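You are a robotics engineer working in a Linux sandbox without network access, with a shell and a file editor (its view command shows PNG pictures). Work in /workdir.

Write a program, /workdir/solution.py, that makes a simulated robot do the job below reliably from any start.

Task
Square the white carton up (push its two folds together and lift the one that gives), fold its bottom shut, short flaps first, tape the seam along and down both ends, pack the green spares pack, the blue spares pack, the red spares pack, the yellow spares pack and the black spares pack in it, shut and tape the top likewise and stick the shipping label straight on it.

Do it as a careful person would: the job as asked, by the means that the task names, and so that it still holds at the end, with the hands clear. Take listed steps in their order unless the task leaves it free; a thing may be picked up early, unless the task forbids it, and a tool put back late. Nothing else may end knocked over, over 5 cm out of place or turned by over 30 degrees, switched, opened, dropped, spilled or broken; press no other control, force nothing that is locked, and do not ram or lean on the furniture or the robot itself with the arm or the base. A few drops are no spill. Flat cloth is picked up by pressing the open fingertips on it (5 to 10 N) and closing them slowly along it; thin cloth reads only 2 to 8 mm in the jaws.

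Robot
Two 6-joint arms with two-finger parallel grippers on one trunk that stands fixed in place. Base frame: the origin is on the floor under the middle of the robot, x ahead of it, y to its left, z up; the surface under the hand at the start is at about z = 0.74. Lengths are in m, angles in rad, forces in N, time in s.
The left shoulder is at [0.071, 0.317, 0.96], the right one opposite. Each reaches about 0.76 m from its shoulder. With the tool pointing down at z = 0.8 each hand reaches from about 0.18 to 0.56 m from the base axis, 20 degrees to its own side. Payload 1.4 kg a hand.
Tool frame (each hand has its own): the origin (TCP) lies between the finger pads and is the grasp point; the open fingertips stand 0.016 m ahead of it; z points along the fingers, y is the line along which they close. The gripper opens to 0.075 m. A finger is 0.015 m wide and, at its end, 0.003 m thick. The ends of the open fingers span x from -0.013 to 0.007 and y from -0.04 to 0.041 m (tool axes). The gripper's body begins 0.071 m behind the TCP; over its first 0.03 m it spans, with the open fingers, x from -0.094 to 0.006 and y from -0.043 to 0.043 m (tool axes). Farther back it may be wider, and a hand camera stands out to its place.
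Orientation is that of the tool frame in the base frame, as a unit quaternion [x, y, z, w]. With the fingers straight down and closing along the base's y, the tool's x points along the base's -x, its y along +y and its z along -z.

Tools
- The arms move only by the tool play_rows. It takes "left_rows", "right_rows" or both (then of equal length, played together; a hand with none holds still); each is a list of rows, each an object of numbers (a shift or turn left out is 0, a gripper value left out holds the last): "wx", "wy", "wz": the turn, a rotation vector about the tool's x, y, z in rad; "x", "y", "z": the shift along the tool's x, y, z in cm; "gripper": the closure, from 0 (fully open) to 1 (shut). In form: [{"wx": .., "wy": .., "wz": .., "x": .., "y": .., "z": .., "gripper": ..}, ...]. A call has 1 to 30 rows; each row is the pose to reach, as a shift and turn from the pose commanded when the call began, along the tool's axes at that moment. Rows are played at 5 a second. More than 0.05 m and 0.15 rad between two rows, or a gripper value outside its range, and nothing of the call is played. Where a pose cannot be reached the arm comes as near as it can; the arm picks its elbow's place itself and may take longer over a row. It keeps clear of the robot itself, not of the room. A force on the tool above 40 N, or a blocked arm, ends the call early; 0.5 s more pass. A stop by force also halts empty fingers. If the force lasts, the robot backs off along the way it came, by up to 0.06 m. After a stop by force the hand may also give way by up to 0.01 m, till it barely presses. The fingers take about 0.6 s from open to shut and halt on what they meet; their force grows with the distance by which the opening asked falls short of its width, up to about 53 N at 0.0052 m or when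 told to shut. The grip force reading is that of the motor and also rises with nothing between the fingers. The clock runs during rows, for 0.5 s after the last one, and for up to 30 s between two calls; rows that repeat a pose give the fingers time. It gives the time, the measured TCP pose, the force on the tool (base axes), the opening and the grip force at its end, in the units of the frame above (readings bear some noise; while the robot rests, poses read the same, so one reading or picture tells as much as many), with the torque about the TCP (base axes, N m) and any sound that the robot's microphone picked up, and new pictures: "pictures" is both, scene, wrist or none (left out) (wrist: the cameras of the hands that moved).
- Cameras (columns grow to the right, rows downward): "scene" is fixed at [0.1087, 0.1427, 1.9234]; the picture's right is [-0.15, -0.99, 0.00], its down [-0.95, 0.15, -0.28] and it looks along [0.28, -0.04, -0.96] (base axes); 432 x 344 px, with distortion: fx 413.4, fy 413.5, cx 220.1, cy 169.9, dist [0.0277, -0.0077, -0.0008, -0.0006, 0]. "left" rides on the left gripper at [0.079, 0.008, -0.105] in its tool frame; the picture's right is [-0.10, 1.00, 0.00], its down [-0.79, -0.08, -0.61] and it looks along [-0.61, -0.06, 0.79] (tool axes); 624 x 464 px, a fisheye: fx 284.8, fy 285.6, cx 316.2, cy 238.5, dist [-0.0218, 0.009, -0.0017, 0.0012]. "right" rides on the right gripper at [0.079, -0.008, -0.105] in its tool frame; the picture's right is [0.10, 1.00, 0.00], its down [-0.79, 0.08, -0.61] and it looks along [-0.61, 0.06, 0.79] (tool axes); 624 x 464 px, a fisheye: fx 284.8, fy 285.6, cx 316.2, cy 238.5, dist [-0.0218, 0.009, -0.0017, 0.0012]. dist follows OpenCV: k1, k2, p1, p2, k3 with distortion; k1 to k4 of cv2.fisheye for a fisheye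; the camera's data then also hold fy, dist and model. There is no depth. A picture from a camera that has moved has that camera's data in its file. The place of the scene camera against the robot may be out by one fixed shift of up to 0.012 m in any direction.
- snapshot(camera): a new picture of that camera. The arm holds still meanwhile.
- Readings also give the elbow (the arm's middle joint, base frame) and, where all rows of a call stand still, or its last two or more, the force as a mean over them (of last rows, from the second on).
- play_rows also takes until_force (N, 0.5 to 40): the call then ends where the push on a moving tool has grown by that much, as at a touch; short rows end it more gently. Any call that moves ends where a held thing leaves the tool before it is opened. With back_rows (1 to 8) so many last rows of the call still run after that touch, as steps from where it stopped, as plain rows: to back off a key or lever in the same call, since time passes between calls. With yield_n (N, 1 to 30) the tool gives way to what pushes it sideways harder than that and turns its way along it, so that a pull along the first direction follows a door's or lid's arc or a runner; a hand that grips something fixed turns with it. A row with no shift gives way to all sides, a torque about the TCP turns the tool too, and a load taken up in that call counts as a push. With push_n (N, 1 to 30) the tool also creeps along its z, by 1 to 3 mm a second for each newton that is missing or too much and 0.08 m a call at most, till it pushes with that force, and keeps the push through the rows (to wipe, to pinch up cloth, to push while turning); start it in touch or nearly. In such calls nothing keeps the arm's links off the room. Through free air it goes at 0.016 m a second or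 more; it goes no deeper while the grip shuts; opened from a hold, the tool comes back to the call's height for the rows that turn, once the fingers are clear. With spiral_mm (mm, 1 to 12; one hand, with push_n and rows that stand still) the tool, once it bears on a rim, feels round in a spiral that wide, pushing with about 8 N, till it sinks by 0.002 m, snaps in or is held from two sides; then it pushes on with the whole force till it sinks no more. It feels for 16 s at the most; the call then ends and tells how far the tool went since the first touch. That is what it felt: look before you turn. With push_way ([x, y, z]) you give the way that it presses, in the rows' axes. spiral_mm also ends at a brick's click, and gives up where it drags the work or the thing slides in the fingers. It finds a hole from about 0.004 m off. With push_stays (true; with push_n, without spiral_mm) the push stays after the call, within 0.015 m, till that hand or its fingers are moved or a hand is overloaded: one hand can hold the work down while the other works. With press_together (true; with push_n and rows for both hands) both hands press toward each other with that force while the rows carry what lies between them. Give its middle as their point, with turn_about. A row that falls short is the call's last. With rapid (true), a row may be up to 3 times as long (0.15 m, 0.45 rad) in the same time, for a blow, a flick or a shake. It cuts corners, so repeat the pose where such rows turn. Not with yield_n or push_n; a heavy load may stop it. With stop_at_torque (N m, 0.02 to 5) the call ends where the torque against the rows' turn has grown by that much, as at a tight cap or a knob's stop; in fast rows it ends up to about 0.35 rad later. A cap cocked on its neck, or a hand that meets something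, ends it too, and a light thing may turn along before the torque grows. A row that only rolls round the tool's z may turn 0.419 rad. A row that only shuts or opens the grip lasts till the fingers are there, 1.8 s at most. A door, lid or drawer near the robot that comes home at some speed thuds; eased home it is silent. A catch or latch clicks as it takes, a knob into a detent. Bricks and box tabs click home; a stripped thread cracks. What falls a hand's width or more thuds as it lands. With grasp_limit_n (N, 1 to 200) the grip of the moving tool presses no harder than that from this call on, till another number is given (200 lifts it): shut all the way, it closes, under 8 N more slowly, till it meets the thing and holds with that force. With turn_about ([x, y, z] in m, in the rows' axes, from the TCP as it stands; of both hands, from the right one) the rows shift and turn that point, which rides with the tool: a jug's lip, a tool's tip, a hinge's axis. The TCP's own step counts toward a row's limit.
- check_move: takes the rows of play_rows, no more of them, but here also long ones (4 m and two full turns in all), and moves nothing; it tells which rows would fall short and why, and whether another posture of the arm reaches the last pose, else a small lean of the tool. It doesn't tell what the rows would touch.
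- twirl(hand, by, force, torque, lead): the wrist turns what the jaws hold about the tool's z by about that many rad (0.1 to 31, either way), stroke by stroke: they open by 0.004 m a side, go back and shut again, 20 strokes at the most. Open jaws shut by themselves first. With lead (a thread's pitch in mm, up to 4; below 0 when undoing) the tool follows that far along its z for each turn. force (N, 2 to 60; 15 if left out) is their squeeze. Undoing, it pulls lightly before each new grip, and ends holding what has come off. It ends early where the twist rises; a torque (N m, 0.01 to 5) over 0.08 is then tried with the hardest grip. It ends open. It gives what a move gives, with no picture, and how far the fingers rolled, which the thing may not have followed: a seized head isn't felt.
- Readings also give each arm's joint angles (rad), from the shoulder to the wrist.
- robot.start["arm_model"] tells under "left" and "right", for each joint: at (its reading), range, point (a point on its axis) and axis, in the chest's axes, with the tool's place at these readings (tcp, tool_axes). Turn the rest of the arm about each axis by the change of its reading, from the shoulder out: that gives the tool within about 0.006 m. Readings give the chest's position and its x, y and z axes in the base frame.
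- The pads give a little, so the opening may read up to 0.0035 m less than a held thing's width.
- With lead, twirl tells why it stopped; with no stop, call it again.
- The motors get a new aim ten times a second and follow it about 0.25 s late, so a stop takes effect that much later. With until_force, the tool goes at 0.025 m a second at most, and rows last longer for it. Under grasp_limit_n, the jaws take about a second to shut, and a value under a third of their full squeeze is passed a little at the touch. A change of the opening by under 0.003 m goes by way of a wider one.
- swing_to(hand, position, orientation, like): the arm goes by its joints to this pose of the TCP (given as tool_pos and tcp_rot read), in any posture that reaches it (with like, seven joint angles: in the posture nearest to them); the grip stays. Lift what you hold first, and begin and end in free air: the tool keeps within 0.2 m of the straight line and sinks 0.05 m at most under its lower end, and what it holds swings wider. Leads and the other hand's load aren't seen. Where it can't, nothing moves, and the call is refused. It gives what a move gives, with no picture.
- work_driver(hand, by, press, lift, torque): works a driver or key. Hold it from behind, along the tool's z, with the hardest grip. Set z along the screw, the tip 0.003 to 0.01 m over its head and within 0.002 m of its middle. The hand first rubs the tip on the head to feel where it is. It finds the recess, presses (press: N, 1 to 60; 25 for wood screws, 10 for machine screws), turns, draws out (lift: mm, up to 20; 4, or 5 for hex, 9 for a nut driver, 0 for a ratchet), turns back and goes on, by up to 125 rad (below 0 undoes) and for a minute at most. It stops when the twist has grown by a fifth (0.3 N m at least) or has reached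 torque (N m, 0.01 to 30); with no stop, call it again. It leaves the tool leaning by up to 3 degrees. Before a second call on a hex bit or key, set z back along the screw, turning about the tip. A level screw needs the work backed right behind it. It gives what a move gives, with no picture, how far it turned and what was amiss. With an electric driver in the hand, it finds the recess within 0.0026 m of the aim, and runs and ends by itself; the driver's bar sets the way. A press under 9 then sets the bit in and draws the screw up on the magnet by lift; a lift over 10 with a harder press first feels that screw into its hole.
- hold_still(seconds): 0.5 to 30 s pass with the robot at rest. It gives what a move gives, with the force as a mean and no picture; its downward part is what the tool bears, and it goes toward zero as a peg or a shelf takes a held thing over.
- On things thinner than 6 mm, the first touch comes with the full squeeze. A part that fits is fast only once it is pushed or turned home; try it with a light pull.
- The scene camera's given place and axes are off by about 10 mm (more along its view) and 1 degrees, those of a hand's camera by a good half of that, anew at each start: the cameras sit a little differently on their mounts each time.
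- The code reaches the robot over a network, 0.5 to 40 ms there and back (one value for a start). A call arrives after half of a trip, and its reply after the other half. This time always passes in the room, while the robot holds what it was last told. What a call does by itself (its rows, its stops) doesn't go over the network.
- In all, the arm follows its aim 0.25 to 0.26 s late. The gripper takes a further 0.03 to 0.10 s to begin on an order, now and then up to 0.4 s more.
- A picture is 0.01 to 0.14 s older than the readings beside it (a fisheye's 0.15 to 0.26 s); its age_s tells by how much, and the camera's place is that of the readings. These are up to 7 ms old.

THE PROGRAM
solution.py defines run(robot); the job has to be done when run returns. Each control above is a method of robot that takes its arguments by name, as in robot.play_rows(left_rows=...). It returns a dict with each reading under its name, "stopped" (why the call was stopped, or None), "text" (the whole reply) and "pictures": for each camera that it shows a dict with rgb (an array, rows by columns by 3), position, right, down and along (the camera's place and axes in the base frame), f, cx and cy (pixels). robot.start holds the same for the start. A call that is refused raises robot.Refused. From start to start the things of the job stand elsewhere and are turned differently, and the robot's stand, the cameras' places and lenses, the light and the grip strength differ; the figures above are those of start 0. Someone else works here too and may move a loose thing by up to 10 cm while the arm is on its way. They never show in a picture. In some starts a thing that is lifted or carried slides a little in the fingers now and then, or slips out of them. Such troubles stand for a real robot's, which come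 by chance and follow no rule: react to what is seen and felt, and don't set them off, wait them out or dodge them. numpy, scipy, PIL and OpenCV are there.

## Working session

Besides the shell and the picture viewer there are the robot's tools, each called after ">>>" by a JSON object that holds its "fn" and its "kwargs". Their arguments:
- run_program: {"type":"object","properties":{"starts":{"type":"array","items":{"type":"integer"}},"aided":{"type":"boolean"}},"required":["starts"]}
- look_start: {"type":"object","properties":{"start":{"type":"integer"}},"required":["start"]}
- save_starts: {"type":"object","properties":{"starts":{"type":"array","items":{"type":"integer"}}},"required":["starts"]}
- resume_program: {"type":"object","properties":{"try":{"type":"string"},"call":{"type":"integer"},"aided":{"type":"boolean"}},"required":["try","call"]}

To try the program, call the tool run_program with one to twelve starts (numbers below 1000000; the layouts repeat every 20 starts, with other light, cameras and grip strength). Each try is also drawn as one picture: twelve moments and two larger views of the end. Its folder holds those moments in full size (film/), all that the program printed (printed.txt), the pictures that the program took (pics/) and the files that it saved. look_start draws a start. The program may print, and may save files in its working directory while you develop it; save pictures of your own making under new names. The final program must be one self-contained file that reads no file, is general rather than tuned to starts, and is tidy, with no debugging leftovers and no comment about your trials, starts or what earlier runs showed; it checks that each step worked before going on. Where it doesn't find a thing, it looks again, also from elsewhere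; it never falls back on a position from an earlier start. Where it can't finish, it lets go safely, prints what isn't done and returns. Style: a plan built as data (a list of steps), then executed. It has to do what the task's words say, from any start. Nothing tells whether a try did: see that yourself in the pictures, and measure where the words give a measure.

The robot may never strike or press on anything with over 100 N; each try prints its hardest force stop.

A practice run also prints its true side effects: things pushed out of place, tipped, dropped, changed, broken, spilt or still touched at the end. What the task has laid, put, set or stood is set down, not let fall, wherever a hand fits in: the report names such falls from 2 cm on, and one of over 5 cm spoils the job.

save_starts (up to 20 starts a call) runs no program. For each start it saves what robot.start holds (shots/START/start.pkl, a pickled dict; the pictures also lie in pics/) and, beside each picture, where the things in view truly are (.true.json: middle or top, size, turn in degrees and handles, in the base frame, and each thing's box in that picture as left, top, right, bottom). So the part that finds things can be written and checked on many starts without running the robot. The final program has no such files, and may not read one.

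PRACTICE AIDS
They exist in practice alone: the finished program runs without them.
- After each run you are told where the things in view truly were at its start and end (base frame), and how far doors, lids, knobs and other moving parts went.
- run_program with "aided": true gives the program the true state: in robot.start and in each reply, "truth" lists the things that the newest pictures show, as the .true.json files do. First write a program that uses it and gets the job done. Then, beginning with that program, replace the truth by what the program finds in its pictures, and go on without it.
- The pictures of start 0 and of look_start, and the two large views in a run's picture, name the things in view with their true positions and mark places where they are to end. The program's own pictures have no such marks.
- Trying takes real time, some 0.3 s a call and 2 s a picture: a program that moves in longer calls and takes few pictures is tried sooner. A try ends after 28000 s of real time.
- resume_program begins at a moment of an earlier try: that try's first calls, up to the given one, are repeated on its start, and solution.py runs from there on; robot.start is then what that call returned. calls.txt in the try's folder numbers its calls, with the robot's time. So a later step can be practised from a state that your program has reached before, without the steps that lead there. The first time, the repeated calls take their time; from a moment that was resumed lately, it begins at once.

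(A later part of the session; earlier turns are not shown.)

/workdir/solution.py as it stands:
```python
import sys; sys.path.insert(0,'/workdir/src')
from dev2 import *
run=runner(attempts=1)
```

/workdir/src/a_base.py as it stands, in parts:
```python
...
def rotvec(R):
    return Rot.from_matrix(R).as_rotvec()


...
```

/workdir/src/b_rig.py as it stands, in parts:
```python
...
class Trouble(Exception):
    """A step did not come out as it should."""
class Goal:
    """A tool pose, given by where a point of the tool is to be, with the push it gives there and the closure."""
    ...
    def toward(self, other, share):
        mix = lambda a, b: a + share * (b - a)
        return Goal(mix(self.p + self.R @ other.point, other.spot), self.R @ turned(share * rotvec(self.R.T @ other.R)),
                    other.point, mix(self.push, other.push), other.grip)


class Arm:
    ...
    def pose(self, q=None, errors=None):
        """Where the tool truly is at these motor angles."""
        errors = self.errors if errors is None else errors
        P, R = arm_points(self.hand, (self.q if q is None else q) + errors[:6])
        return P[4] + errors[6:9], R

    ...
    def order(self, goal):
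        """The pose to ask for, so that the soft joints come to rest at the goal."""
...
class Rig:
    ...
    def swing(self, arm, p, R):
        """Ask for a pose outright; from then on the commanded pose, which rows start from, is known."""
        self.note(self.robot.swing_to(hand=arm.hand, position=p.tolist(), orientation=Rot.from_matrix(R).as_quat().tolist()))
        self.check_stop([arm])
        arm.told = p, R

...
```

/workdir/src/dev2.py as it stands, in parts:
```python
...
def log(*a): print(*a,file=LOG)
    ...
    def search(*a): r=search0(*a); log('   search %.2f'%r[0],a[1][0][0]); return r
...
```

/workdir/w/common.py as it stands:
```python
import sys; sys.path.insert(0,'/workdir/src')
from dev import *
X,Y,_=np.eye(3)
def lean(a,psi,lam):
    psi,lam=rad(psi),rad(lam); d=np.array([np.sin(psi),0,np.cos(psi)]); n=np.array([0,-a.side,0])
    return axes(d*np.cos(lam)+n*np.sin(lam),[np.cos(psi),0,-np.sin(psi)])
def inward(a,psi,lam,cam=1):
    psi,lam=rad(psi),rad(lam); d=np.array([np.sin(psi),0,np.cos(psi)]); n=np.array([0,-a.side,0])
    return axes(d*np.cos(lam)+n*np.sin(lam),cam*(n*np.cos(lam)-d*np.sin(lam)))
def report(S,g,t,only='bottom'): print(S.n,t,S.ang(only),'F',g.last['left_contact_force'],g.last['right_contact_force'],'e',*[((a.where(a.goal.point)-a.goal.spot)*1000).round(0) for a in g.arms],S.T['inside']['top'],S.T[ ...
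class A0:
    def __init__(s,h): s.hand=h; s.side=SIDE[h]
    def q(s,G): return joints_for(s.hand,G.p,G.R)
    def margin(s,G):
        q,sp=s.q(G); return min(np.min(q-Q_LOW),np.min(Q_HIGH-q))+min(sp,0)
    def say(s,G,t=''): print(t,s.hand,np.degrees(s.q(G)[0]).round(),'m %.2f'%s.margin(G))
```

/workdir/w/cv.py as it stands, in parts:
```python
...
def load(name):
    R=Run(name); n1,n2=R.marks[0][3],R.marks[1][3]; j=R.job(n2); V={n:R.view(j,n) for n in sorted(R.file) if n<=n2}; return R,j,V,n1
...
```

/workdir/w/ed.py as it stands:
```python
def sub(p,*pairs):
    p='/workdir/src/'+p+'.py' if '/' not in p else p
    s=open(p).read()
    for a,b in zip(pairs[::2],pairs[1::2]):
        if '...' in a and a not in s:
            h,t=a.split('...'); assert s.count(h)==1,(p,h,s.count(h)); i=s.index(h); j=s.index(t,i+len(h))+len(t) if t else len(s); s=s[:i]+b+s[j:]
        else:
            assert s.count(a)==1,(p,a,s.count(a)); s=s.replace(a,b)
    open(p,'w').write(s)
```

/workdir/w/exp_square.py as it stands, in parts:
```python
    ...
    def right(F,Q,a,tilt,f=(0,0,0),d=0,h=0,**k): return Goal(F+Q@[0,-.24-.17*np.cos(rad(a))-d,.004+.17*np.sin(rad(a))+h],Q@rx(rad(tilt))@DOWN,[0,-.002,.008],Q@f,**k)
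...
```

```bash
cd /workdir; cat w/tp.py; ls runs/040*; for r in $(grep -l "rip" runs/0[34]*/printed.txt | tail -4); do echo $r; cut -c1-170 $r | tail -22; done
```

```text
from common import *
ROL=np.array([0.187,0.03,0.0])
class Box:
    def __init__(s,S,g,z=.9265): s.S,s.g,s.z=S,g,z; s.find()
    def find(s):
        T=s.S.T['inside']; s.c=np.r_[T['top'][:2],s.z]; s.Q=rz(rad(T['yaw']+90))
    def G(s,p,Rr,point=TIP,push=(0,0,0),**k): return Goal(s.c+s.Q@p,s.Q@Rr,point,s.Q@push,**k)
    def gun(s,y,z,gam,f=(0,0,0),x=.002): return s.G([x,y,z],axes(X,[0,np.sin(rad(gam)),-np.cos(rad(gam))]),ROL,f)
    def rep(s,t):
        g,S=s.g,s.S; R=g.right; T=S.T['inside']; M=s.Q.T@R.pose()[1]
        print(S.n,t,S.ang('k bottom'),'roller',(1000*s.Q.T@(R.where(ROL)-s.c)).round(),'gam %.0f'%np.degrees(np.arctan2(M[1,0],-M[2,0])),'F',(s.Q.T@g.last['right_contact_force']).round(1),'w',R.width,T['top'],T['yaw'],'' if T['n']==S.n else 'stale')
arms.pkl
calls.txt
film
film.png
log.pkl
pics
printed.txt
solution.py
runs/045_start0/printed.txt
clock: 202.7
left_tool_pos: [0.4032, 0.0783, 0.9368]
left_tcp_rot: [0.582, 0.8, -0.1, 0.103]
left_contact_force: [0.2, 4.2, 32.9]
left_torque: [-0.07, 0.29, -0.37]
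left_gripper_width: 0.0744
left_finger_force: 0.1
left_joint angles: [0.553, 0.487, 0.0, 1.372, 1.089, 1.358, -0.682]
left_elbow: [0.1819, 0.2249, 1.193]
right_tool_pos: [0.4634, -0.1687, 1.0719]
right_tcp_rot: [-0.017, 0.737, 0.08, 0.671]
right_contact_force: [3.7, -11.7, 0.9]
right_torque: [-2.16, -0.39, 0.6]
right_gripper_width: 0.0238
right_finger_force: 52.7
right_joint angles: [0.403, -0.262, 0.0, 2.388, -0.464, 1.831, 0.119]
right_elbow: [0.015, -0.3189, 1.2149]
right joints allow a turn about the tool's z of: [1.571, -2.443]
chest position: [-0.0003, -0.0002, 0.96]
chest axes: [[1.0, 0.0, 0.0004], [0.0, 1.0, 0.0003], [-0.0004, -0.0003, 1.0]]
dict_keys(['white carton', 'green', 'inside', 'blue', 'red', 'yellow', 'black', 'shipping label', 'back bottom flap', 'back wall', 'front bottom flap', 'left bottom flap'
real 31
runs/046_start0/printed.txt
126 near  bbf=90 bw=92 lw=88 roller [   0. -143.  -58.] gam 15 F [ 3.8 -1.3 -4.3] w 0.0218 [0.446, -0.031, 0.921] -74.0 
127 press  bbf=90 bw=92 lw=88 roller [   3. -138.  -55.] gam 14 F [ 3.4 -6.5 -4.8] w 0.0218 [0.446, -0.031, 0.921] -74.0 
  #128 heard rip
128 up  bbf=90 bw=92 lw=88 roller [   5. -139.  -12.] gam 15 F [ 1.3 -3.3 -7.3] w 0.0218 [0.446, -0.031, 0.921] -74.0 
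  #129 heard rip
129 up  bbf=90 bw=92 lw=88 roller [   6. -136.    9.] gam 16 F [ 1.4 -1.1 -5.6] w 0.0218 [0.446, -0.031, 0.921] -74.0 
130 over  bbf=90 bw=92 lw=88 roller [   3. -126.   23.] gam 16 F [ 0.2 -1.5 -7.3] w 0.0218 [0.446, -0.031, 0.921] -74.0 
131 over  bbf=90 bw=92 lw=88 roller [   1. -108.   18.] gam 16 F [ 4.6 -0.6 -2.9] w 0.0218 [0.446, -0.031, 0.921] -74.0 
  #132 heard rip
132 land  bbf=90 bw=92 lw=88 roller [   2. -108.   14.] gam 16 F [-2.  -1.1  3.9] w 0.0218 [0.446, -0.031, 0.921] -74.0 
  #133 heard rip
133 top  bbf=90 bw=92 lw=88 roller [  3. -59.  14.] gam 16 F [-3.  -0.9  0.5] w 0.0218 [0.446, -0.031, 0.921] -74.0 
  #135 heard rip
135 top  bbf=90 bw=92 lw=88 roller [ 5. -1. 14.] gam 25 F [-0.2 -1.6  3.6] w 0.0218 [0.446, -0.031, 0.921] -74.0 
  #136 heard rip
136 top  bbf=90 bw=92 lw=88 roller [ 3. 27. 13.] gam 32 F [-0.5 -1.3  4. ] w 0.0218 [0.446, -0.031, 0.921] -74.0 
    red tape gun {'centre': [0.474, -0.113, 1.034], 'yaw': 104.0, 'tilt': 90} 
139 L up  bbf=90 bw=92 lw=88 roller [ 3. 29. 14.] gam 32 F [ 0.9 -0.9  2.3] w 0.0218 [0.443, -0.032, 0.921] -74.0 
142 L off  bbf=90 lw=88 rw=88 roller [ 3. 29. 14.] gam 32 F [ 0.8 -1.6  2.2] w 0.0218 [0.443, -0.032, 0.921] -74.0 
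real 45
runs/047_start0/printed.txt
  #143 heard rip, rip
143 top  bbf=90 bw=92 lw=88 rw=88 roller [ 1. 73. 16.] gam 1 F [-1.5 -1.9  0.2] w 0.0218 [0.441, -0.032, 0.921] -74.0 
  #144 heard rip, rip
144 top  bbf=90 bw=92 lw=88 roller [  2. 109.  16.] gam -51 F [-2.4 -5.5  1.2] w 0.0218 [0.441, -0.032, 0.921] -74.0 
145 edge  bbf=90 bw=92 lw=88 roller [  1. 120.  17.] gam -55 F [-3.2 -7.4 -1.9] w 0.0218 [0.441, -0.032, 0.921] -74.0 
146 corner  bbf=90 bw=92 lw=88 roller [  1. 135.   8.] gam -54 F [-1.7 -3.1 -4.6] w 0.0218 [0.441, -0.032, 0.921] -74.0 
147 corner  bbf=90 bw=92 lw=88 roller [ -0. 135.  -0.] gam -55 F [ 0.5  1.1 -2.5] w 0.0218 [0.441, -0.032, 0.921] -74.0 
148 down  bbf=90 bw=92 lw=88 roller [ -1. 134. -18.] gam -55 F [-0.7  0.5 -1.5] w 0.0218 [0.441, -0.033, 0.921] -74.0 
149 down  bbf=90 bw=92 lw=88 roller [ -2. 131. -59.] gam -55 F [ 0.7  0.9 -2.5] w 0.0218 [0.441, -0.036, 0.921] -74.0 
152 cut  bbf=90 bw=92 lw=88 roller [ -0. 128. -58.] gam -46 F [ 3.5  5.9 -5.2] w 0.0218 [0.442, -0.039, 0.921] -74.0 
153 cut  bbf=90 bw=92 lw=88 roller [ -0. 129. -58.] gam -39 F [ 3.4  5.4 -5.7] w 0.0218 [0.442, -0.039, 0.921] -73.0 
154 cut  bbf=90 bw=92 lw=88 roller [ -1. 128. -60.] gam -32 F [ 2.7  4.4 -4. ] w 0.0218 [0.445, -0.049, 0.921] -73.0 
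155 cut  bbf=90 bw=92 lw=88 roller [  1. 128. -61.] gam -24 F [ 3.   4.7 -4.4] w 0.0218 [0.448, -0.06, 0.921] -73.0 
  #156 heard snap
156 away  bbf=90 bw=92 lw=88 roller [  3. 171. -57.] gam -21 F [-3.4 -5.9 -4.6] w 0.0218 [0.448, -0.06, 0.921] -73.0 
    red tape gun {'centre': [0.4, 0.141, 1.013], 'yaw': -72.0, 'tilt': 91} 
real 61
runs/049_start0/printed.txt
135 f=1  bbf=90 bw=92 lw=88 roller [  2. -41.  16.] gam 16 F [-1.3 -0.1 -2.7] w 0.0218 [0.446, -0.031, 0.921] -74.0 
137 f=1.5  bbf=90 bw=92 lw=88 roller [  1. -24.  17.] gam 16 F [-3.4 -0.9 -3.9] w 0.0218 [0.446, -0.031, 0.921] -74.0 
139 f=2  bbf=90 bw=92 lw=88 roller [ 3. -9. 17.] gam 16 F [-3.7 -1.3 -5.1] w 0.0218 [0.446, -0.031, 0.921] -74.0 
141 f=2.5  bbf=90 bw=92 lw=88 roller [ 2.  6. 16.] gam 16 F [-3.4 -2.1 -4. ] w 0.0218 [0.446, -0.031, 0.921] -74.0 
  #142 heard snap, rip
143 f=3  bbf=90 bw=92 lw=88 roller [ 3. 23. 17.] gam 16 F [-3.9 -2.7 -3.6] w 0.0218 [0.446, -0.031, 0.921] -74.0 
  #144 heard rip
144 tilt 35  bbf=90 bw=92 lw=88 roller [ 2. 19. 13.] gam 35 F [-0.7 -0.6  3.7] w 0.0218 [0.446, -0.031, 0.921] -74.0 
145 tilt 42  bbf=90 bw=92 lw=88 roller [ 2. 17. 14.] gam 41 F [-0.2  0.3  3.4] w 0.0218 [0.446, -0.031, 0.921] -74.0 
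146 tilt 47  bbf=90 bw=92 lw=88 roller [ 6. 16. 22.] gam 45 F [-1.8 -0.8  6.5] w 0.0218 [0.448, -0.03, 0.921] -74.0 
147 tilt 52  bbf=90 bw=92 lw=88 roller [10. 15. 32.] gam 51 F [-4.5 -0.4  9.1] w 0.0218 [0.449, -0.03, 0.921] -74.0 
148 tilt 57  bbf=90 bw=92 lw=88 roller [14. 14. 43.] gam 56 F [-3.5 -2.8 10.5] w 0.0218 [0.449, -0.03, 0.921] -74.0 
149 tilt 62  bbf=90 bw=92 lw=88 roller [19. 10. 53.] gam 62 F [-2.5 -3.7 11.4] w 0.0218 [0.45, -0.03, 0.921] -74.0 
150 tilt 68  bbf=90 bw=92 lw=88 roller [21.  6. 63.] gam 68 F [-2.  -4.2 13.5] w 0.0218 [0.451, -0.03, 0.92] -74.0 
151 tilt 75  bbf=90 bw=92 lw=88 roller [28. -5. 75.] gam 78 F [ -4.3 -11.3  24.4] w 0.022 [0.452, -0.029, 0.92] -74.0 
153 lift 0.02  bbf=90 bw=92 lw=88 roller [27. -4. 88.] gam 78 F [ 0.2 -8.6  6.3] w 0.0218 [0.45, -0.029, 0.92] -74.0 
154 lift 0.03  bbf=90 bw=92 lw=88 roller [26. -2. 87.] gam 77 F [ 2.6 -7.2  2.7] w 0.0218 [0.447, -0.03, 0.921] -74.0 
155 lift 0.04  bbf=90 bw=92 lw=88 roller [24.  2. 87.] gam 76 F [ 2.9 -5.   0.9] w 0.0218 [0.446, -0.031, 0.921] -74.0 
156 lift 0.06  bbf=90 bw=92 lw=88 roller [ 9. 15. 86.] gam 76 F [ 1.  -2.2 -3.5] w 0.0218 [0.446, -0.031, 0.921] -74.0 
real 24
```

```bash
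cd /workdir; cat runs/047_start0/solution.py; echo; cat runs/048_start0/solution.py; cut -c1-200 runs/048_start0/printed.txt; ls runs/047_start0/pics runs/048_start0/pics; grep -n "#21[1-5]" runs/076_start33/trace.txt
```

```text
import sys; sys.path.insert(0,'/workdir/w')
from tp import *
@session
def run(S,g):
    L,R=g.arms; B=Box(S,g); gun,rep=B.gun,B.rep
    g.move({L:L.goal.but([0,.08,0])}); g.move({L:Goal([.33,.40,.82],rz(.45)@inward(L,175,30,-1))},by_joints=True)
    g.move({R:gun(.07,.014,0,-5*UP)},speed=.05); rep('top')
    g.move({R:gun(.11,.014,-50,-5*UP)},speed=.05); rep('top')
    g.move({R:gun(.122,.014,-55,-2*UP)},speed=.03); rep('edge')
    g.move({R:gun(.133,.010,-55,-1*UP)},speed=.02); rep('corner')
    g.move({R:gun(.136,.0,-55,)},speed=.02); rep('corner')
    g.move({R:gun(.136,-.02,-55,-Y)},speed=.02); rep('down')
    g.move({R:gun(.136,-.06,-55,-Y)},speed=.02); rep('down'); g.snap('left','scene')
    for gam in (-45,-38,-30,-22):
        g.move({R:gun(.136,-.06,gam,-Y)},speed=.04); rep('cut')
    g.move({R:gun(.17,-.06,-22)},speed=.04); rep('away')
    g.snap('left','scene'); S.show('red tape gun')

import sys; sys.path.insert(0,'/workdir/w')
from tp import *
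@session
def run(S,g):
    L,R=g.arms; B=Box(S,g); gun,rep=B.gun,B.rep
    g.move({R:[R.goal.but(UP*.12),gun(-.25,.06,0)]}); rep('away')
    g.move({L:B.G([0,.2,-.03],inward(L,180,15,-1))},by_joints=True,rest=2); g.snap('left')
    g.move({L:B.G([-.1,.2,-.03],rz(.8)@inward(L,180,15,-1))},by_joints=True,rest=2); g.snap('left','scene')
157 away  bbf=90 lw=88 rw=88 roller [  -1. -252.   55.] gam 1 F [-3.6  2.  -6.1] w 0.0218 [0.448, -0.06, 0.921] -73.0 
real 16
runs/047_start0/pics:
179_scene.json
179_scene.png
190_left.json
190_left.png
191_scene.json
191_scene.png
197_left.json
197_left.png
198_scene.json
198_scene.png

runs/048_start0/pics:
202_left.json
202_left.png
205_left.json
205_left.png
206_scene.json
206_scene.png
27:#212 t=380 tape_seam:194 R e[-2  2 -2] F[1 0 0] w0.0 m0.49  
28:   fit [63.] 1   #214 misfit 0.006 on flaps 90 [ 0.436 -0.054] -0.5
```

```bash
cd /workdir; python - <<'EOF'
import cv2,numpy as np,glob
fs=['runs/048_start0/pics/202_left.png','runs/048_start0/pics/205_left.png','runs/047_start0/pics/190_left.png']+sorted(glob.glob('runs/046_start0/pics/*right.png'))[:1]
ims=[cv2.imread(f) for f in fs]
while len(ims)<4: ims.append(ims[0]*0)
cv2.imwrite('w/a.png',np.vstack([np.hstack(ims[:2]),np.hstack(ims[2:])]))
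EOF
```

```text
(no output)
```

View /workdir/w/a.png

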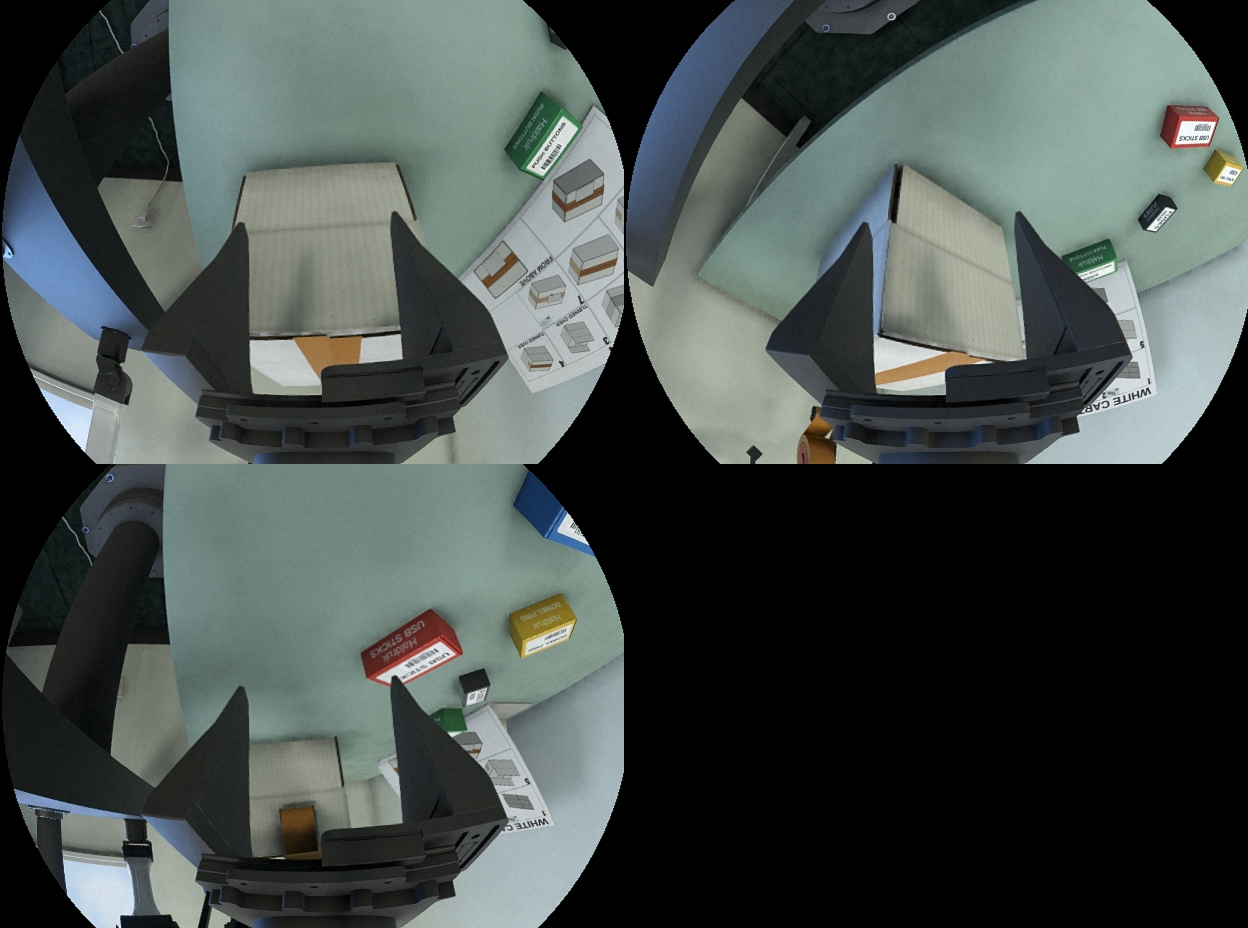

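```bash
cd /workdir/w; cat > /tmp/e.py <<'EOF'
import sys; sys.path.insert(0,'/workdir/w')
from ed import sub
sub('h_poses','TAPE_ON = ...TAPE_EASE','''TAPE_ON = [(0.06, 0.014, 0, 1, 7), (0.09, 0.014, -52, 4, 6)]
TAPE_DOWN = [(0.112, 0.014, -52, 4, 6), (0.114, 0.022, -52, 0, 0), (0.146, 0.02, -52, 0, 0), (0.148, -0.014, -52, 0, 0),
             (0.136, -0.014, -52, -5.5, 0), (0.136, -0.02, -52, -5.5, 3), (0.136, -0.062, -52, -5.5, 3)]
TAPE_EASE''','TAPE_EASE = [(0.138,','TAPE_EASE = [(0.143,')
sub('b_rig','''        for arm in paths:
            if arm.told is None:
                self.swing(arm, *arm.order(arm.goal.but(UP * 0.003)))
''','''        for arm in paths:
            if arm.told is None:
                self.regain(arm)
''','''    def check_stop(self, arms):...self.last["stopped"])
''','''    def regain(self, arm):
        """Command the pose that the arm has, when the commanded one is not known."""
        try:
            self.swing(arm, arm.reading[0] + UP * 0.002, arm.reading[1])
        except self.robot.Refused:
            arm.told = arm.reading

    def check_stop(self, arms):
        if self.last["stopped"]:
            for arm in arms:
                arm.told, arm.aim, arm.goal = None, arm.q, Goal(*arm.pose())
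            raise Trouble("the move was stopped: " + self.last["stopped"])
''','''            slip = re.search(...            steps = steps[count:]
''','''            slip = re.search(r"row (\\d+) \\((\\w+) hand\\): the held thing left", self.last["stopped"] or "")
            if slip and not getattr(self, slip[2]).load:
                count, astray = max(int(slip[1]), 1), list(paths)
            else:
                self.check_stop(paths)
                astray = [arm for arm in paths if re.search(rf"{arm.hand} hand out of reach.*\\b{count}\\b", self.last["text"])]
            for arm, goal in steps[count - 1].items():
                arm.told = goal.p, goal.R
            for arm in astray:
                self.regain(arm)
            steps = subdivided({arm: Goal(*arm.told) for arm in paths}, steps[count:])
''','''        steps, before = [], {arm...        while steps:
''','''        steps = [{arm: Goal(*arm.order(goal), grip=goal.grip) for arm, goal in zip(paths, goals)} for goals in zip(*paths.values())]
        steps = subdivided({arm: Goal(*arm.told) for arm in paths}, steps)
        while steps:
''','''class Rig:
''','''def subdivided(start, steps):
    """These steps (a pose for each arm), with more in between where one is too long for a row."""
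    rows = []
    for before, now in zip([start] + steps, steps):
        n = int(1 + max(max(np.linalg.norm(now[arm].p - before[arm].p) / 0.049, np.linalg.norm(rotvec(before[arm].R.T @ now[arm].R)) / 0.147) for arm in now))
        rows += [{arm: before[arm].toward(now[arm], (i + 1) / n) for arm in now} for i in range(n)]
    return rows


class Rig:
''')
sub('dev',"if 'short' in k:","if 'out of reach' in k:")
EOF
python /tmp/e.py; python dry2.py 0 | cut -c1-600; cd ..; python - <<'EOF'
import pickle,glob
n=0
for f in sorted(glob.glob('runs/*/log.pkl')):
    try: L=pickle.load(open(f,'rb'))
    except Exception: continue
    for e in L:
        if isinstance(e,tuple) and len(e)==4 and isinstance(e[3],dict):
          for k,v in e[3].items():
            if 'reach' in k and n<14: n+=1; print(f[5:8],e[1],[len(x) for x in e[2].values() if isinstance(x,list)],k[:25],v[:150])
EOF
```

```text
0:s(0.42,0.00,0) t(0.42,0.00,0) b(0.47,-0.02,10) p(0.42,0.08,0) t(0.49,-0.10,0) 4s DONE sim 770 calls 297 cpu 15
   tape_seam:209 r m -0.034; tape_seam:209  arms 0.005
015 play_rows [23] right hand out of reach,  row 19 (row 19: joint 6 at its end (1 is at the shoulder); short by 0.012 m and 0.105 rad)
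015 play_rows [30] right hand out of reach,  row 30 (row 30: joint 6 at its end (1 is at the shoulder); short by 0.011 m and 0.175 rad)
015 play_rows [9] right hand out of reach,  row 1 (row 1: joint 6 at its end (1 is at the shoulder); short by 0.007 m and 0.14 rad)
015 play_rows [5] right hand out of reach,  row 3 (row 3: joint 6 at its end (1 is at the shoulder); short by 0.01 m and 0.017 rad)
015 play_rows [8] right hand out of reach,  row 5 (row 5: joint 6 at its end (1 is at the shoulder); short by 0.009 m and 0.017 rad)
076 play_rows [6] left hand out of reach, a row 5 (row 5: the arm would meet the other arm; short by 0.02 m and 0.07 rad)
076 play_rows [8, 8] left hand out of reach, a row 8 (row 8: joint 6 at its end (1 is at the shoulder); short by 0.008 m and 0.035 rad)
```

```bash
cd /workdir; wc -l src/*.py; cat src/a_base.py src/b_body.py src/b_rig.py
```

```text
   108 src/a_base.py
    73 src/b_body.py
   205 src/b_rig.py
    29 src/c_cam.py
   171 src/d_see.py
    61 src/dev.py
    61 src/dev2.py
   197 src/e_world.py
   156 src/f_plan.py
   137 src/g_eyes.py
   145 src/h_poses.py
   131 src/i_layout.py
   111 src/j_job.py
   153 src/k_table.py
   215 src/l_carton.py
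    21 src/n_run.py
  1974 total
import re
from copy import deepcopy
from itertools import chain, product

import numpy as np
import cv2
from scipy.spatial.transform import Rotation as Rot

X, Y, UP = np.eye(3)
TABLE = 0.74
SIDE = {"left": 1.0, "right": -1.0}
UPPER, FORE, FORE_BEND, WRIST, HAND, CRANK = 0.264, 0.2522, 0.2401, 0.074, 0.1663, 0.044
Q_LOW = np.array([-2.5, -1.53, 0.27, -1.53, -1.53, -2.05])
Q_HIGH = np.array([2.5, 2.05, 3.05, 1.53, 1.53, 2.05])
rad = np.radians


def unit(v):
    v = np.asarray(v, float)
    return v / np.linalg.norm(v)


def rot(axis, angle):
    return cv2.Rodrigues(unit(axis) * float(angle))[0]


def rx(a):
    c, s = np.cos(a), np.sin(a)
    return np.array([[1, 0, 0], [0, c, -s], [0, s, c]])


def ry(a):
    c, s = np.cos(a), np.sin(a)
    return np.array([[c, 0, s], [0, 1, 0], [-s, 0, c]])


def rz(a):
    c, s = np.cos(a), np.sin(a)
    return np.array([[c, -s, 0], [s, c, 0], [0, 0, 1]])


def turned(v):
    return cv2.Rodrigues(np.asarray(v, float))[0]


def rotvec(R):
    return Rot.from_matrix(R).as_rotvec()


def wrap(a, period=2 * np.pi):
    return (a + period / 2) % period - period / 2


def axes(z, x=None, y=None):
    """Tool axes from the way the fingers point and a rough x or y."""
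    z = unit(z)
    if x is None:
        x = np.cross(y, z)
    x = unit(np.asarray(x, float) - z * np.dot(x, z))
    return np.c_[x, np.cross(z, x), z]


def arm_base(hand):
    return np.array([0.06, 0.3 * SIDE[hand], 0.96])


def arm_points(hand, q):
    """Shoulder, elbow, two wrist points and TCP, and the tool's axes."""
    turn = rz(q[0])
    shoulder = arm_base(hand) + turn[:, 0] * 0.02
    elbow = shoulder + turn @ ry(q[1])[:, 2] * UPPER
    wrist = elbow + turn @ ry(q[1] + q[2] - FORE_BEND)[:, 2] * FORE
    R = turn @ ry(q[1] + q[2] + q[3])
    knuckle = wrist + R[:, 2] * WRIST
    R = R @ rx(q[4]) @ rz(q[5])
    return np.array([shoulder, elbow, wrist, knuckle, knuckle + R @ [CRANK, 0, HAND]]), R


def joints_for(hand, p, R):
    """Joint angles for a tool pose, and a measure of the reach to spare (below 0: too far)."""
    w = p - R @ [CRANK, 0, HAND] - arm_base(hand)
    yaw = np.arctan2(w[1], w[0])
    M = rz(-yaw) @ R
    pitch = np.arctan2(M[0, 2], M[2, 2]) % (2 * np.pi)
    if pitch > 1.75 * np.pi:
        pitch -= 2 * np.pi
    lean = -np.arcsin(np.clip(M[1, 2], -1, 1))
    roll = np.arctan2(M[1, 0], M[1, 1])
    r = np.hypot(w[0], w[1]) - 0.02 - WRIST * np.sin(pitch)
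    h = w[2] - WRIST * np.cos(pitch)
    c = (r * r + h * h - UPPER ** 2 - FORE ** 2) / (2 * UPPER * FORE)
    bend = np.arccos(np.clip(c, -1, 1))
    lift = np.arctan2(r, h) - np.arctan2(FORE * np.sin(bend), UPPER + FORE * np.cos(bend))
    q = np.array([yaw, lift, bend + FORE_BEND, pitch - lift - bend - FORE_BEND, lean, roll])
    return q, 3 * (1 - c)


def joint_torques(hand, q, point, force):
    """What a force at a point of the tool (tool axes) amounts to at the joints."""
    P, R = arm_points(hand, q)
    across = rz(q[0])[:, 1]
    lines = [UP, across, across, across, R @ rz(-q[5])[:, 0], R[:, 2]]
    moments = np.cross(P[4] + R @ point - [arm_base(hand), P[0], P[1], P[2], P[3], P[3]], force)
    return np.einsum("ij,ij->i", lines, moments)


DOWN = axes(-UP, [-1, 0, 0])
TIP = np.array([0.0, 0.0, 0.016])
from a_base import *

FINGER = np.array([[0.002, 0.0015, 0.013, 0.003], [-0.005, 0.0015, 0.013, 0.003], [-0.018, 0.002, -0.003, 0.003],
                   [0.003, 0.004, -0.02, 0.004], [-0.033, 0.003, -0.02, 0.004], [0, 0.01, -0.04, 0.006],
                   [-0.055, 0.006, -0.042, 0.006], [0, 0.018, -0.062, 0.008], [-0.045, 0.018, -0.062, 0.008],
                   [-0.089, 0.012, -0.058, 0.008]])
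PALM = np.array([[x, y, -0.082, 0.011] for x in (-0.084, -0.004) for y in (-0.033, 0, 0.033)]
                + [[-CRANK, 0, -0.095, 0.03], [-CRANK, 0, -0.125, 0.03], [-CRANK, 0, -HAND, 0.035],
                   [0.01, 0, -0.128, 0.007], [0.045, 0, -0.128, 0.007], [0.087, 0, -0.12, 0.018]])


class Frame:
    """A place and axes in the base frame."""

    def __init__(self, p, R=np.eye(3)):
        self.p, self.R = np.array(p, float), R
        self.yaw = np.arctan2(R[1, 0], R[0, 0])

    def __call__(self, points):
        return np.asarray(points, float) @ self.R.T + self.p

    def local(self, points):
        return (np.asarray(points, float) - self.p) @ self.R

    def then(self, p=(0, 0, 0), R=np.eye(3)):
        return Frame(self(p), self.R @ R)

    def toward(self, other, share):
        return Frame(self.p + share * (other.p - self.p), self.R @ turned(share * rotvec(self.R.T @ other.R)))

    def box(self, size, middle=(0, 0, 0), R=np.eye(3)):
        return np.c_[self.R @ R, self(middle), np.asarray(size) / 2]

    def balls(self, balls):
        return np.c_[self(balls[:, :3]), balls[:, 3]]


def standing(x, y, yaw, z=TABLE):
    return Frame([x, y, z], rz(yaw))


def hand_balls(width):
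    """Balls (middle and radius, tool axes) that outline a hand opened this wide."""
    finger = FINGER + [0, width / 2, 0, 0]
    return np.r_[finger, finger * [1, -1, 1, 1], PALM]


def arm_balls(hand, q, tool):
    """Balls that outline an arm, followed by those that ride with its tool."""
    (shoulder, elbow, wrist, knuckle, tcp), R = arm_points(hand, q)
    swivel = rz(q[0])
    ridge = elbow - swivel @ ry(q[1] + q[2])[:, 0] * 0.06
    housing = Frame(knuckle, swivel @ ry(q[1] + q[2] + q[3]))([[-0.064, 0, -0.032], [-0.066, 0, -0.002]])
    middles = [shoulder + (elbow - shoulder) * k for k in (0, 0.25, 0.5, 0.75, 1)]
    middles += [ridge + (wrist - ridge) * k for k in (0.2, 0.4, 0.6, 0.8, 1)] + list(housing)
    radii = [0.055, 0.038, 0.038, 0.038, 0.052, 0.042, 0.035, 0.035, 0.035, 0.04, 0.03, 0.031]
    return np.r_[np.c_[middles, radii], Frame(tcp, R).balls(tool)]


def box_gaps(balls, boxes):
    """The distance of each ball from the nearest box."""
    boxes = np.asarray(boxes)
    d = np.abs((balls[None, :, :3] - boxes[:, None, :, 3]) @ boxes[:, :, :3]) - boxes[:, None, :, 4]
    return (np.linalg.norm(np.maximum(d, 0), axis=2) + np.minimum(d.max(2), 0)).min(0) - balls[:, 3]


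def ball_gaps(balls, others):
    """The distance of each ball from the nearest of the others."""
    return (np.linalg.norm(balls[:, None, :3] - others[:, :3], axis=2) - others[:, 3]).min(1) - balls[:, 3]


BASE = Frame([0, 0, 0])
TRUNK = [BASE.box([0.28, 0.88, 0.03], [0, 0, 0.885]), BASE.box([0.09, 0.09, 1.5], [-0.05, 0, 0.75]), BASE.box([0.2, 0.28, 0.16], [-0.04, 0, 1.45])]
from a_base import *

STIFFNESS = np.array([250.0, 250.0, 250.0, 12.0, 12.0, 10.0])
STICTION = rad([0.08, 0.2, 0.2, 0.45, 0.55, 0.45])
NOTHING = np.zeros((0, 4))
JAWS = 0.075


def opening(closure):
    return JAWS * (1 - closure)


def closure_for(width):
    return float(np.clip(1 - width / JAWS, 0, 1))


class Trouble(Exception):
    """A step did not come out as it should."""


class Goal:
    """A tool pose, given by where a point of the tool is to be, with the push it gives there and the closure."""

    def __init__(self, spot, R, point=(0, 0, 0), push=(0, 0, 0), grip=None):
        self.spot, self.R, self.grip = np.array(spot, float), R, grip
        self.point, self.push = np.array(point, float), np.array(push, float)
        self.p = self.spot - R @ self.point

    def but(self, shift=(0, 0, 0), **changes):
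        return Goal(**{"spot": self.spot + shift, "R": self.R, "point": self.point, "push": self.push, **changes})

    def toward(self, other, share):
        mix = lambda a, b: a + share * (b - a)
        return Goal(mix(self.p + self.R @ other.point, other.spot), self.R @ turned(share * rotvec(self.R.T @ other.R)),
                    other.point, mix(self.push, other.push), other.grip)


class Arm:
    """One arm: how its readings are off, what it carries and what it was last told."""

    def __init__(self, hand, reply):
        self.hand, self.side = hand, SIDE[hand]
        self.errors = np.zeros(15)
        self.load, self.burden = None, NOTHING
        self.drag = np.zeros(6)
        self.read(reply)
        self.told = None
        self.aim = self.q
        self.goal = Goal(*self.pose())
        camera, (p, R) = reply["pictures"][hand], self.reading
        self.eye = R.T @ (camera["position"] - p), R.T @ axes(camera["along"], camera["right"])

    def read(self, reply):
        self.reading = np.array(reply[self.hand + "_tool_pos"]), Rot.from_quat(reply[self.hand + "_tcp_rot"]).as_matrix()
        self.q = joints_for(self.hand, *self.reading)[0]
        self.width = reply[self.hand + "_gripper_width"]

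    def pose(self, q=None, errors=None):
        """Where the tool truly is at these motor angles."""
        errors = self.errors if errors is None else errors
        P, R = arm_points(self.hand, (self.q if q is None else q) + errors[:6])
        return P[4] + errors[6:9], R

    def camera(self, q, errors=None):
        errors = self.errors if errors is None else errors
        p, R = self.pose(q, errors)
        return p + R @ (self.eye[0] + errors[9:12]), R @ self.eye[1] @ turned(errors[12:])

    def where(self, point=TIP):
        p, R = self.pose()
        return p + R @ point

    def motors(self, goal):
        """Motor angles for a goal, and their least margin to a limit."""
        q, spare = joints_for(self.hand, goal.p - self.errors[6:9], goal.R)
        q = q - self.errors[:6]
        return q, min(np.min(q - Q_LOW), np.min(Q_HIGH - q)) + min(spare, 0)

    def margin(self, goal):
        return self.motors(goal)[1]

    def order(self, goal):
        """The pose to ask for, so that the soft joints come to rest at the goal."""
        q, margin = self.motors(goal)
        if margin < -0.06:
            raise Trouble(f"the {self.hand} hand does not reach {goal.spot.round(3)}")
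        torque = joint_torques(self.hand, q + self.errors[:6], goal.point, goal.push)
        if self.load:
            torque = torque + joint_torques(self.hand, q + self.errors[:6], self.load[1], UP * self.load[0])
        self.drag = np.clip(self.drag + 3 * (q - self.aim), -STICTION, STICTION)
        self.aim = q
        P, R = arm_points(self.hand, np.clip(q + torque / STIFFNESS + self.drag, Q_LOW - 0.01, Q_HIGH + 0.01))
        return P[4], R


def subdivided(start, steps):
    """These steps (a pose for each arm), with more in between where one is too long for a row."""
    rows = []
    for before, now in zip([start] + steps, steps):
        n = int(1 + max(max(np.linalg.norm(now[arm].p - before[arm].p) / 0.049, np.linalg.norm(rotvec(before[arm].R.T @ now[arm].R)) / 0.147) for arm in now))
        rows += [{arm: before[arm].toward(now[arm], (i + 1) / n) for arm in now} for i in range(n)]
    return rows


class Rig:
    """Both arms, moved by goals in the base frame."""

    def __init__(self, robot):
        self.robot, self.last, self.settled = robot, robot.start, True
        self.left, self.right = self.arms = [Arm(hand, robot.start) for hand in SIDE]

    def other(self, arm):
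        return self.right if arm is self.left else self.left

    def note(self, reply):
        self.last, self.settled = reply, False
        for arm in self.arms:
            arm.read(reply)

    def swing(self, arm, p, R):
        """Ask for a pose outright; from then on the commanded pose, which rows start from, is known."""
        self.note(self.robot.swing_to(hand=arm.hand, position=p.tolist(), orientation=Rot.from_matrix(R).as_quat().tolist()))
        self.check_stop([arm])
        arm.told = p, R

    def regain(self, arm):
        """Command the pose that the arm has, when the commanded one is not known."""
        try:
            self.swing(arm, arm.reading[0] + UP * 0.002, arm.reading[1])
        except self.robot.Refused:
            arm.told = arm.reading

    def check_stop(self, arms):
        if self.last["stopped"]:
            for arm in arms:
                arm.told, arm.aim, arm.goal = None, arm.q, Goal(*arm.pose())
            raise Trouble("the move was stopped: " + self.last["stopped"])

    def between(self, arm, a, b, share, by_joints):
        goal = a.toward(b, share)
        if by_joints and share < 1:
            qa, qb = arm.motors(a)[0], arm.motors(b)[0]
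            p, R = arm.pose(qa + share * (qb - qa))
            goal = Goal(p + R @ goal.point, R, goal.point, goal.push, goal.grip)
        return goal

    def move(self, goals, speed=0.15, spin=0.65, by_joints=False, rest=0, **options):
        """Take each arm through its goals, all arms in step."""
        goals = {arm: [arm.goal] + (g if isinstance(g, list) else [g]) for arm, g in goals.items()}
        paths = {arm: [] for arm in goals}
        for k in range(1, max(map(len, goals.values()))):
            legs = {arm: (g[min(k - 1, len(g) - 1)], g[min(k, len(g) - 1)]) for arm, g in goals.items()}
            seconds = 0.2
            for arm, leg in legs.items():
                probe = [self.between(arm, *leg, share, by_joints) for share in np.linspace(0, 1, 7 if by_joints else 2)]
                for a, b in zip(probe, probe[1:]):
                    seconds = max(seconds, (len(probe) - 1) * max(np.linalg.norm(b.p - a.p) / speed, np.linalg.norm(rotvec(a.R.T @ b.R)) / spin))
            n = int(np.ceil(5 * seconds - 1e-6))
            for arm, leg in legs.items():
                paths[arm] += [self.between(arm, *leg, (i + 1) / n, by_joints) for i in range(n)]
        self.play({arm: path + path[-1:] * rest for arm, path in paths.items()}, **options)

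    def play(self, paths, **options):
        """Play goals as rows. Card that merely slides out from between the fingers does not end the move."""
        for arm in paths:
            if arm.told is None:
                self.regain(arm)
        steps = [{arm: Goal(*arm.order(goal), grip=goal.grip) for arm, goal in zip(paths, goals)} for goals in zip(*paths.values())]
        steps = subdivided({arm: Goal(*arm.told) for arm in paths}, steps)
        while steps:
            rows = {arm.hand + "_rows": [] for arm in paths}
            count = 0
            for step in steps[:30]:
                turns = {arm: rotvec(arm.told[1].T @ step[arm].R) for arm in paths}
                if max(map(np.linalg.norm, turns.values())) > 2.6:
                    break
                count += 1
                for arm, goal in step.items():
                    values = [*(100 * arm.told[1].T @ (goal.p - arm.told[0])), *turns[arm]] + [goal.grip] * (goal.grip is not None)
                    rows[arm.hand + "_rows"].append(dict(zip(("x", "y", "z", "wx", "wy", "wz", "gripper"), map(float, values))))
            self.note(self.robot.play_rows(**rows, **options))
            slip = re.search(r"row (\d+) \((\w+) hand\): the held thing left", self.last["stopped"] or "")
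            if slip and not getattr(self, slip[2]).load:
                count, astray = max(int(slip[1]), 1), list(paths)
            else:
                self.check_stop(paths)
                astray = [arm for arm in paths if re.search(rf"{arm.hand} hand out of reach.*\b{count}\b", self.last["text"])]
            for arm, goal in steps[count - 1].items():
                arm.told = goal.p, goal.R
            for arm in astray:
                self.regain(arm)
            steps = subdivided({arm: Goal(*arm.told) for arm in paths}, steps[count:])
        for arm, path in paths.items():
            arm.goal = path[-1].but()

    def wait(self, seconds):
        self.note(self.robot.hold_still(seconds=seconds))
        self.settled = True

    def settle(self):
        if not self.settled:
            self.wait(0.5)

    def grip(self, closure, *arms, **options):
        self.play({arm: [arm.goal.but(grip=closure)] for arm in arms}, **options)
```

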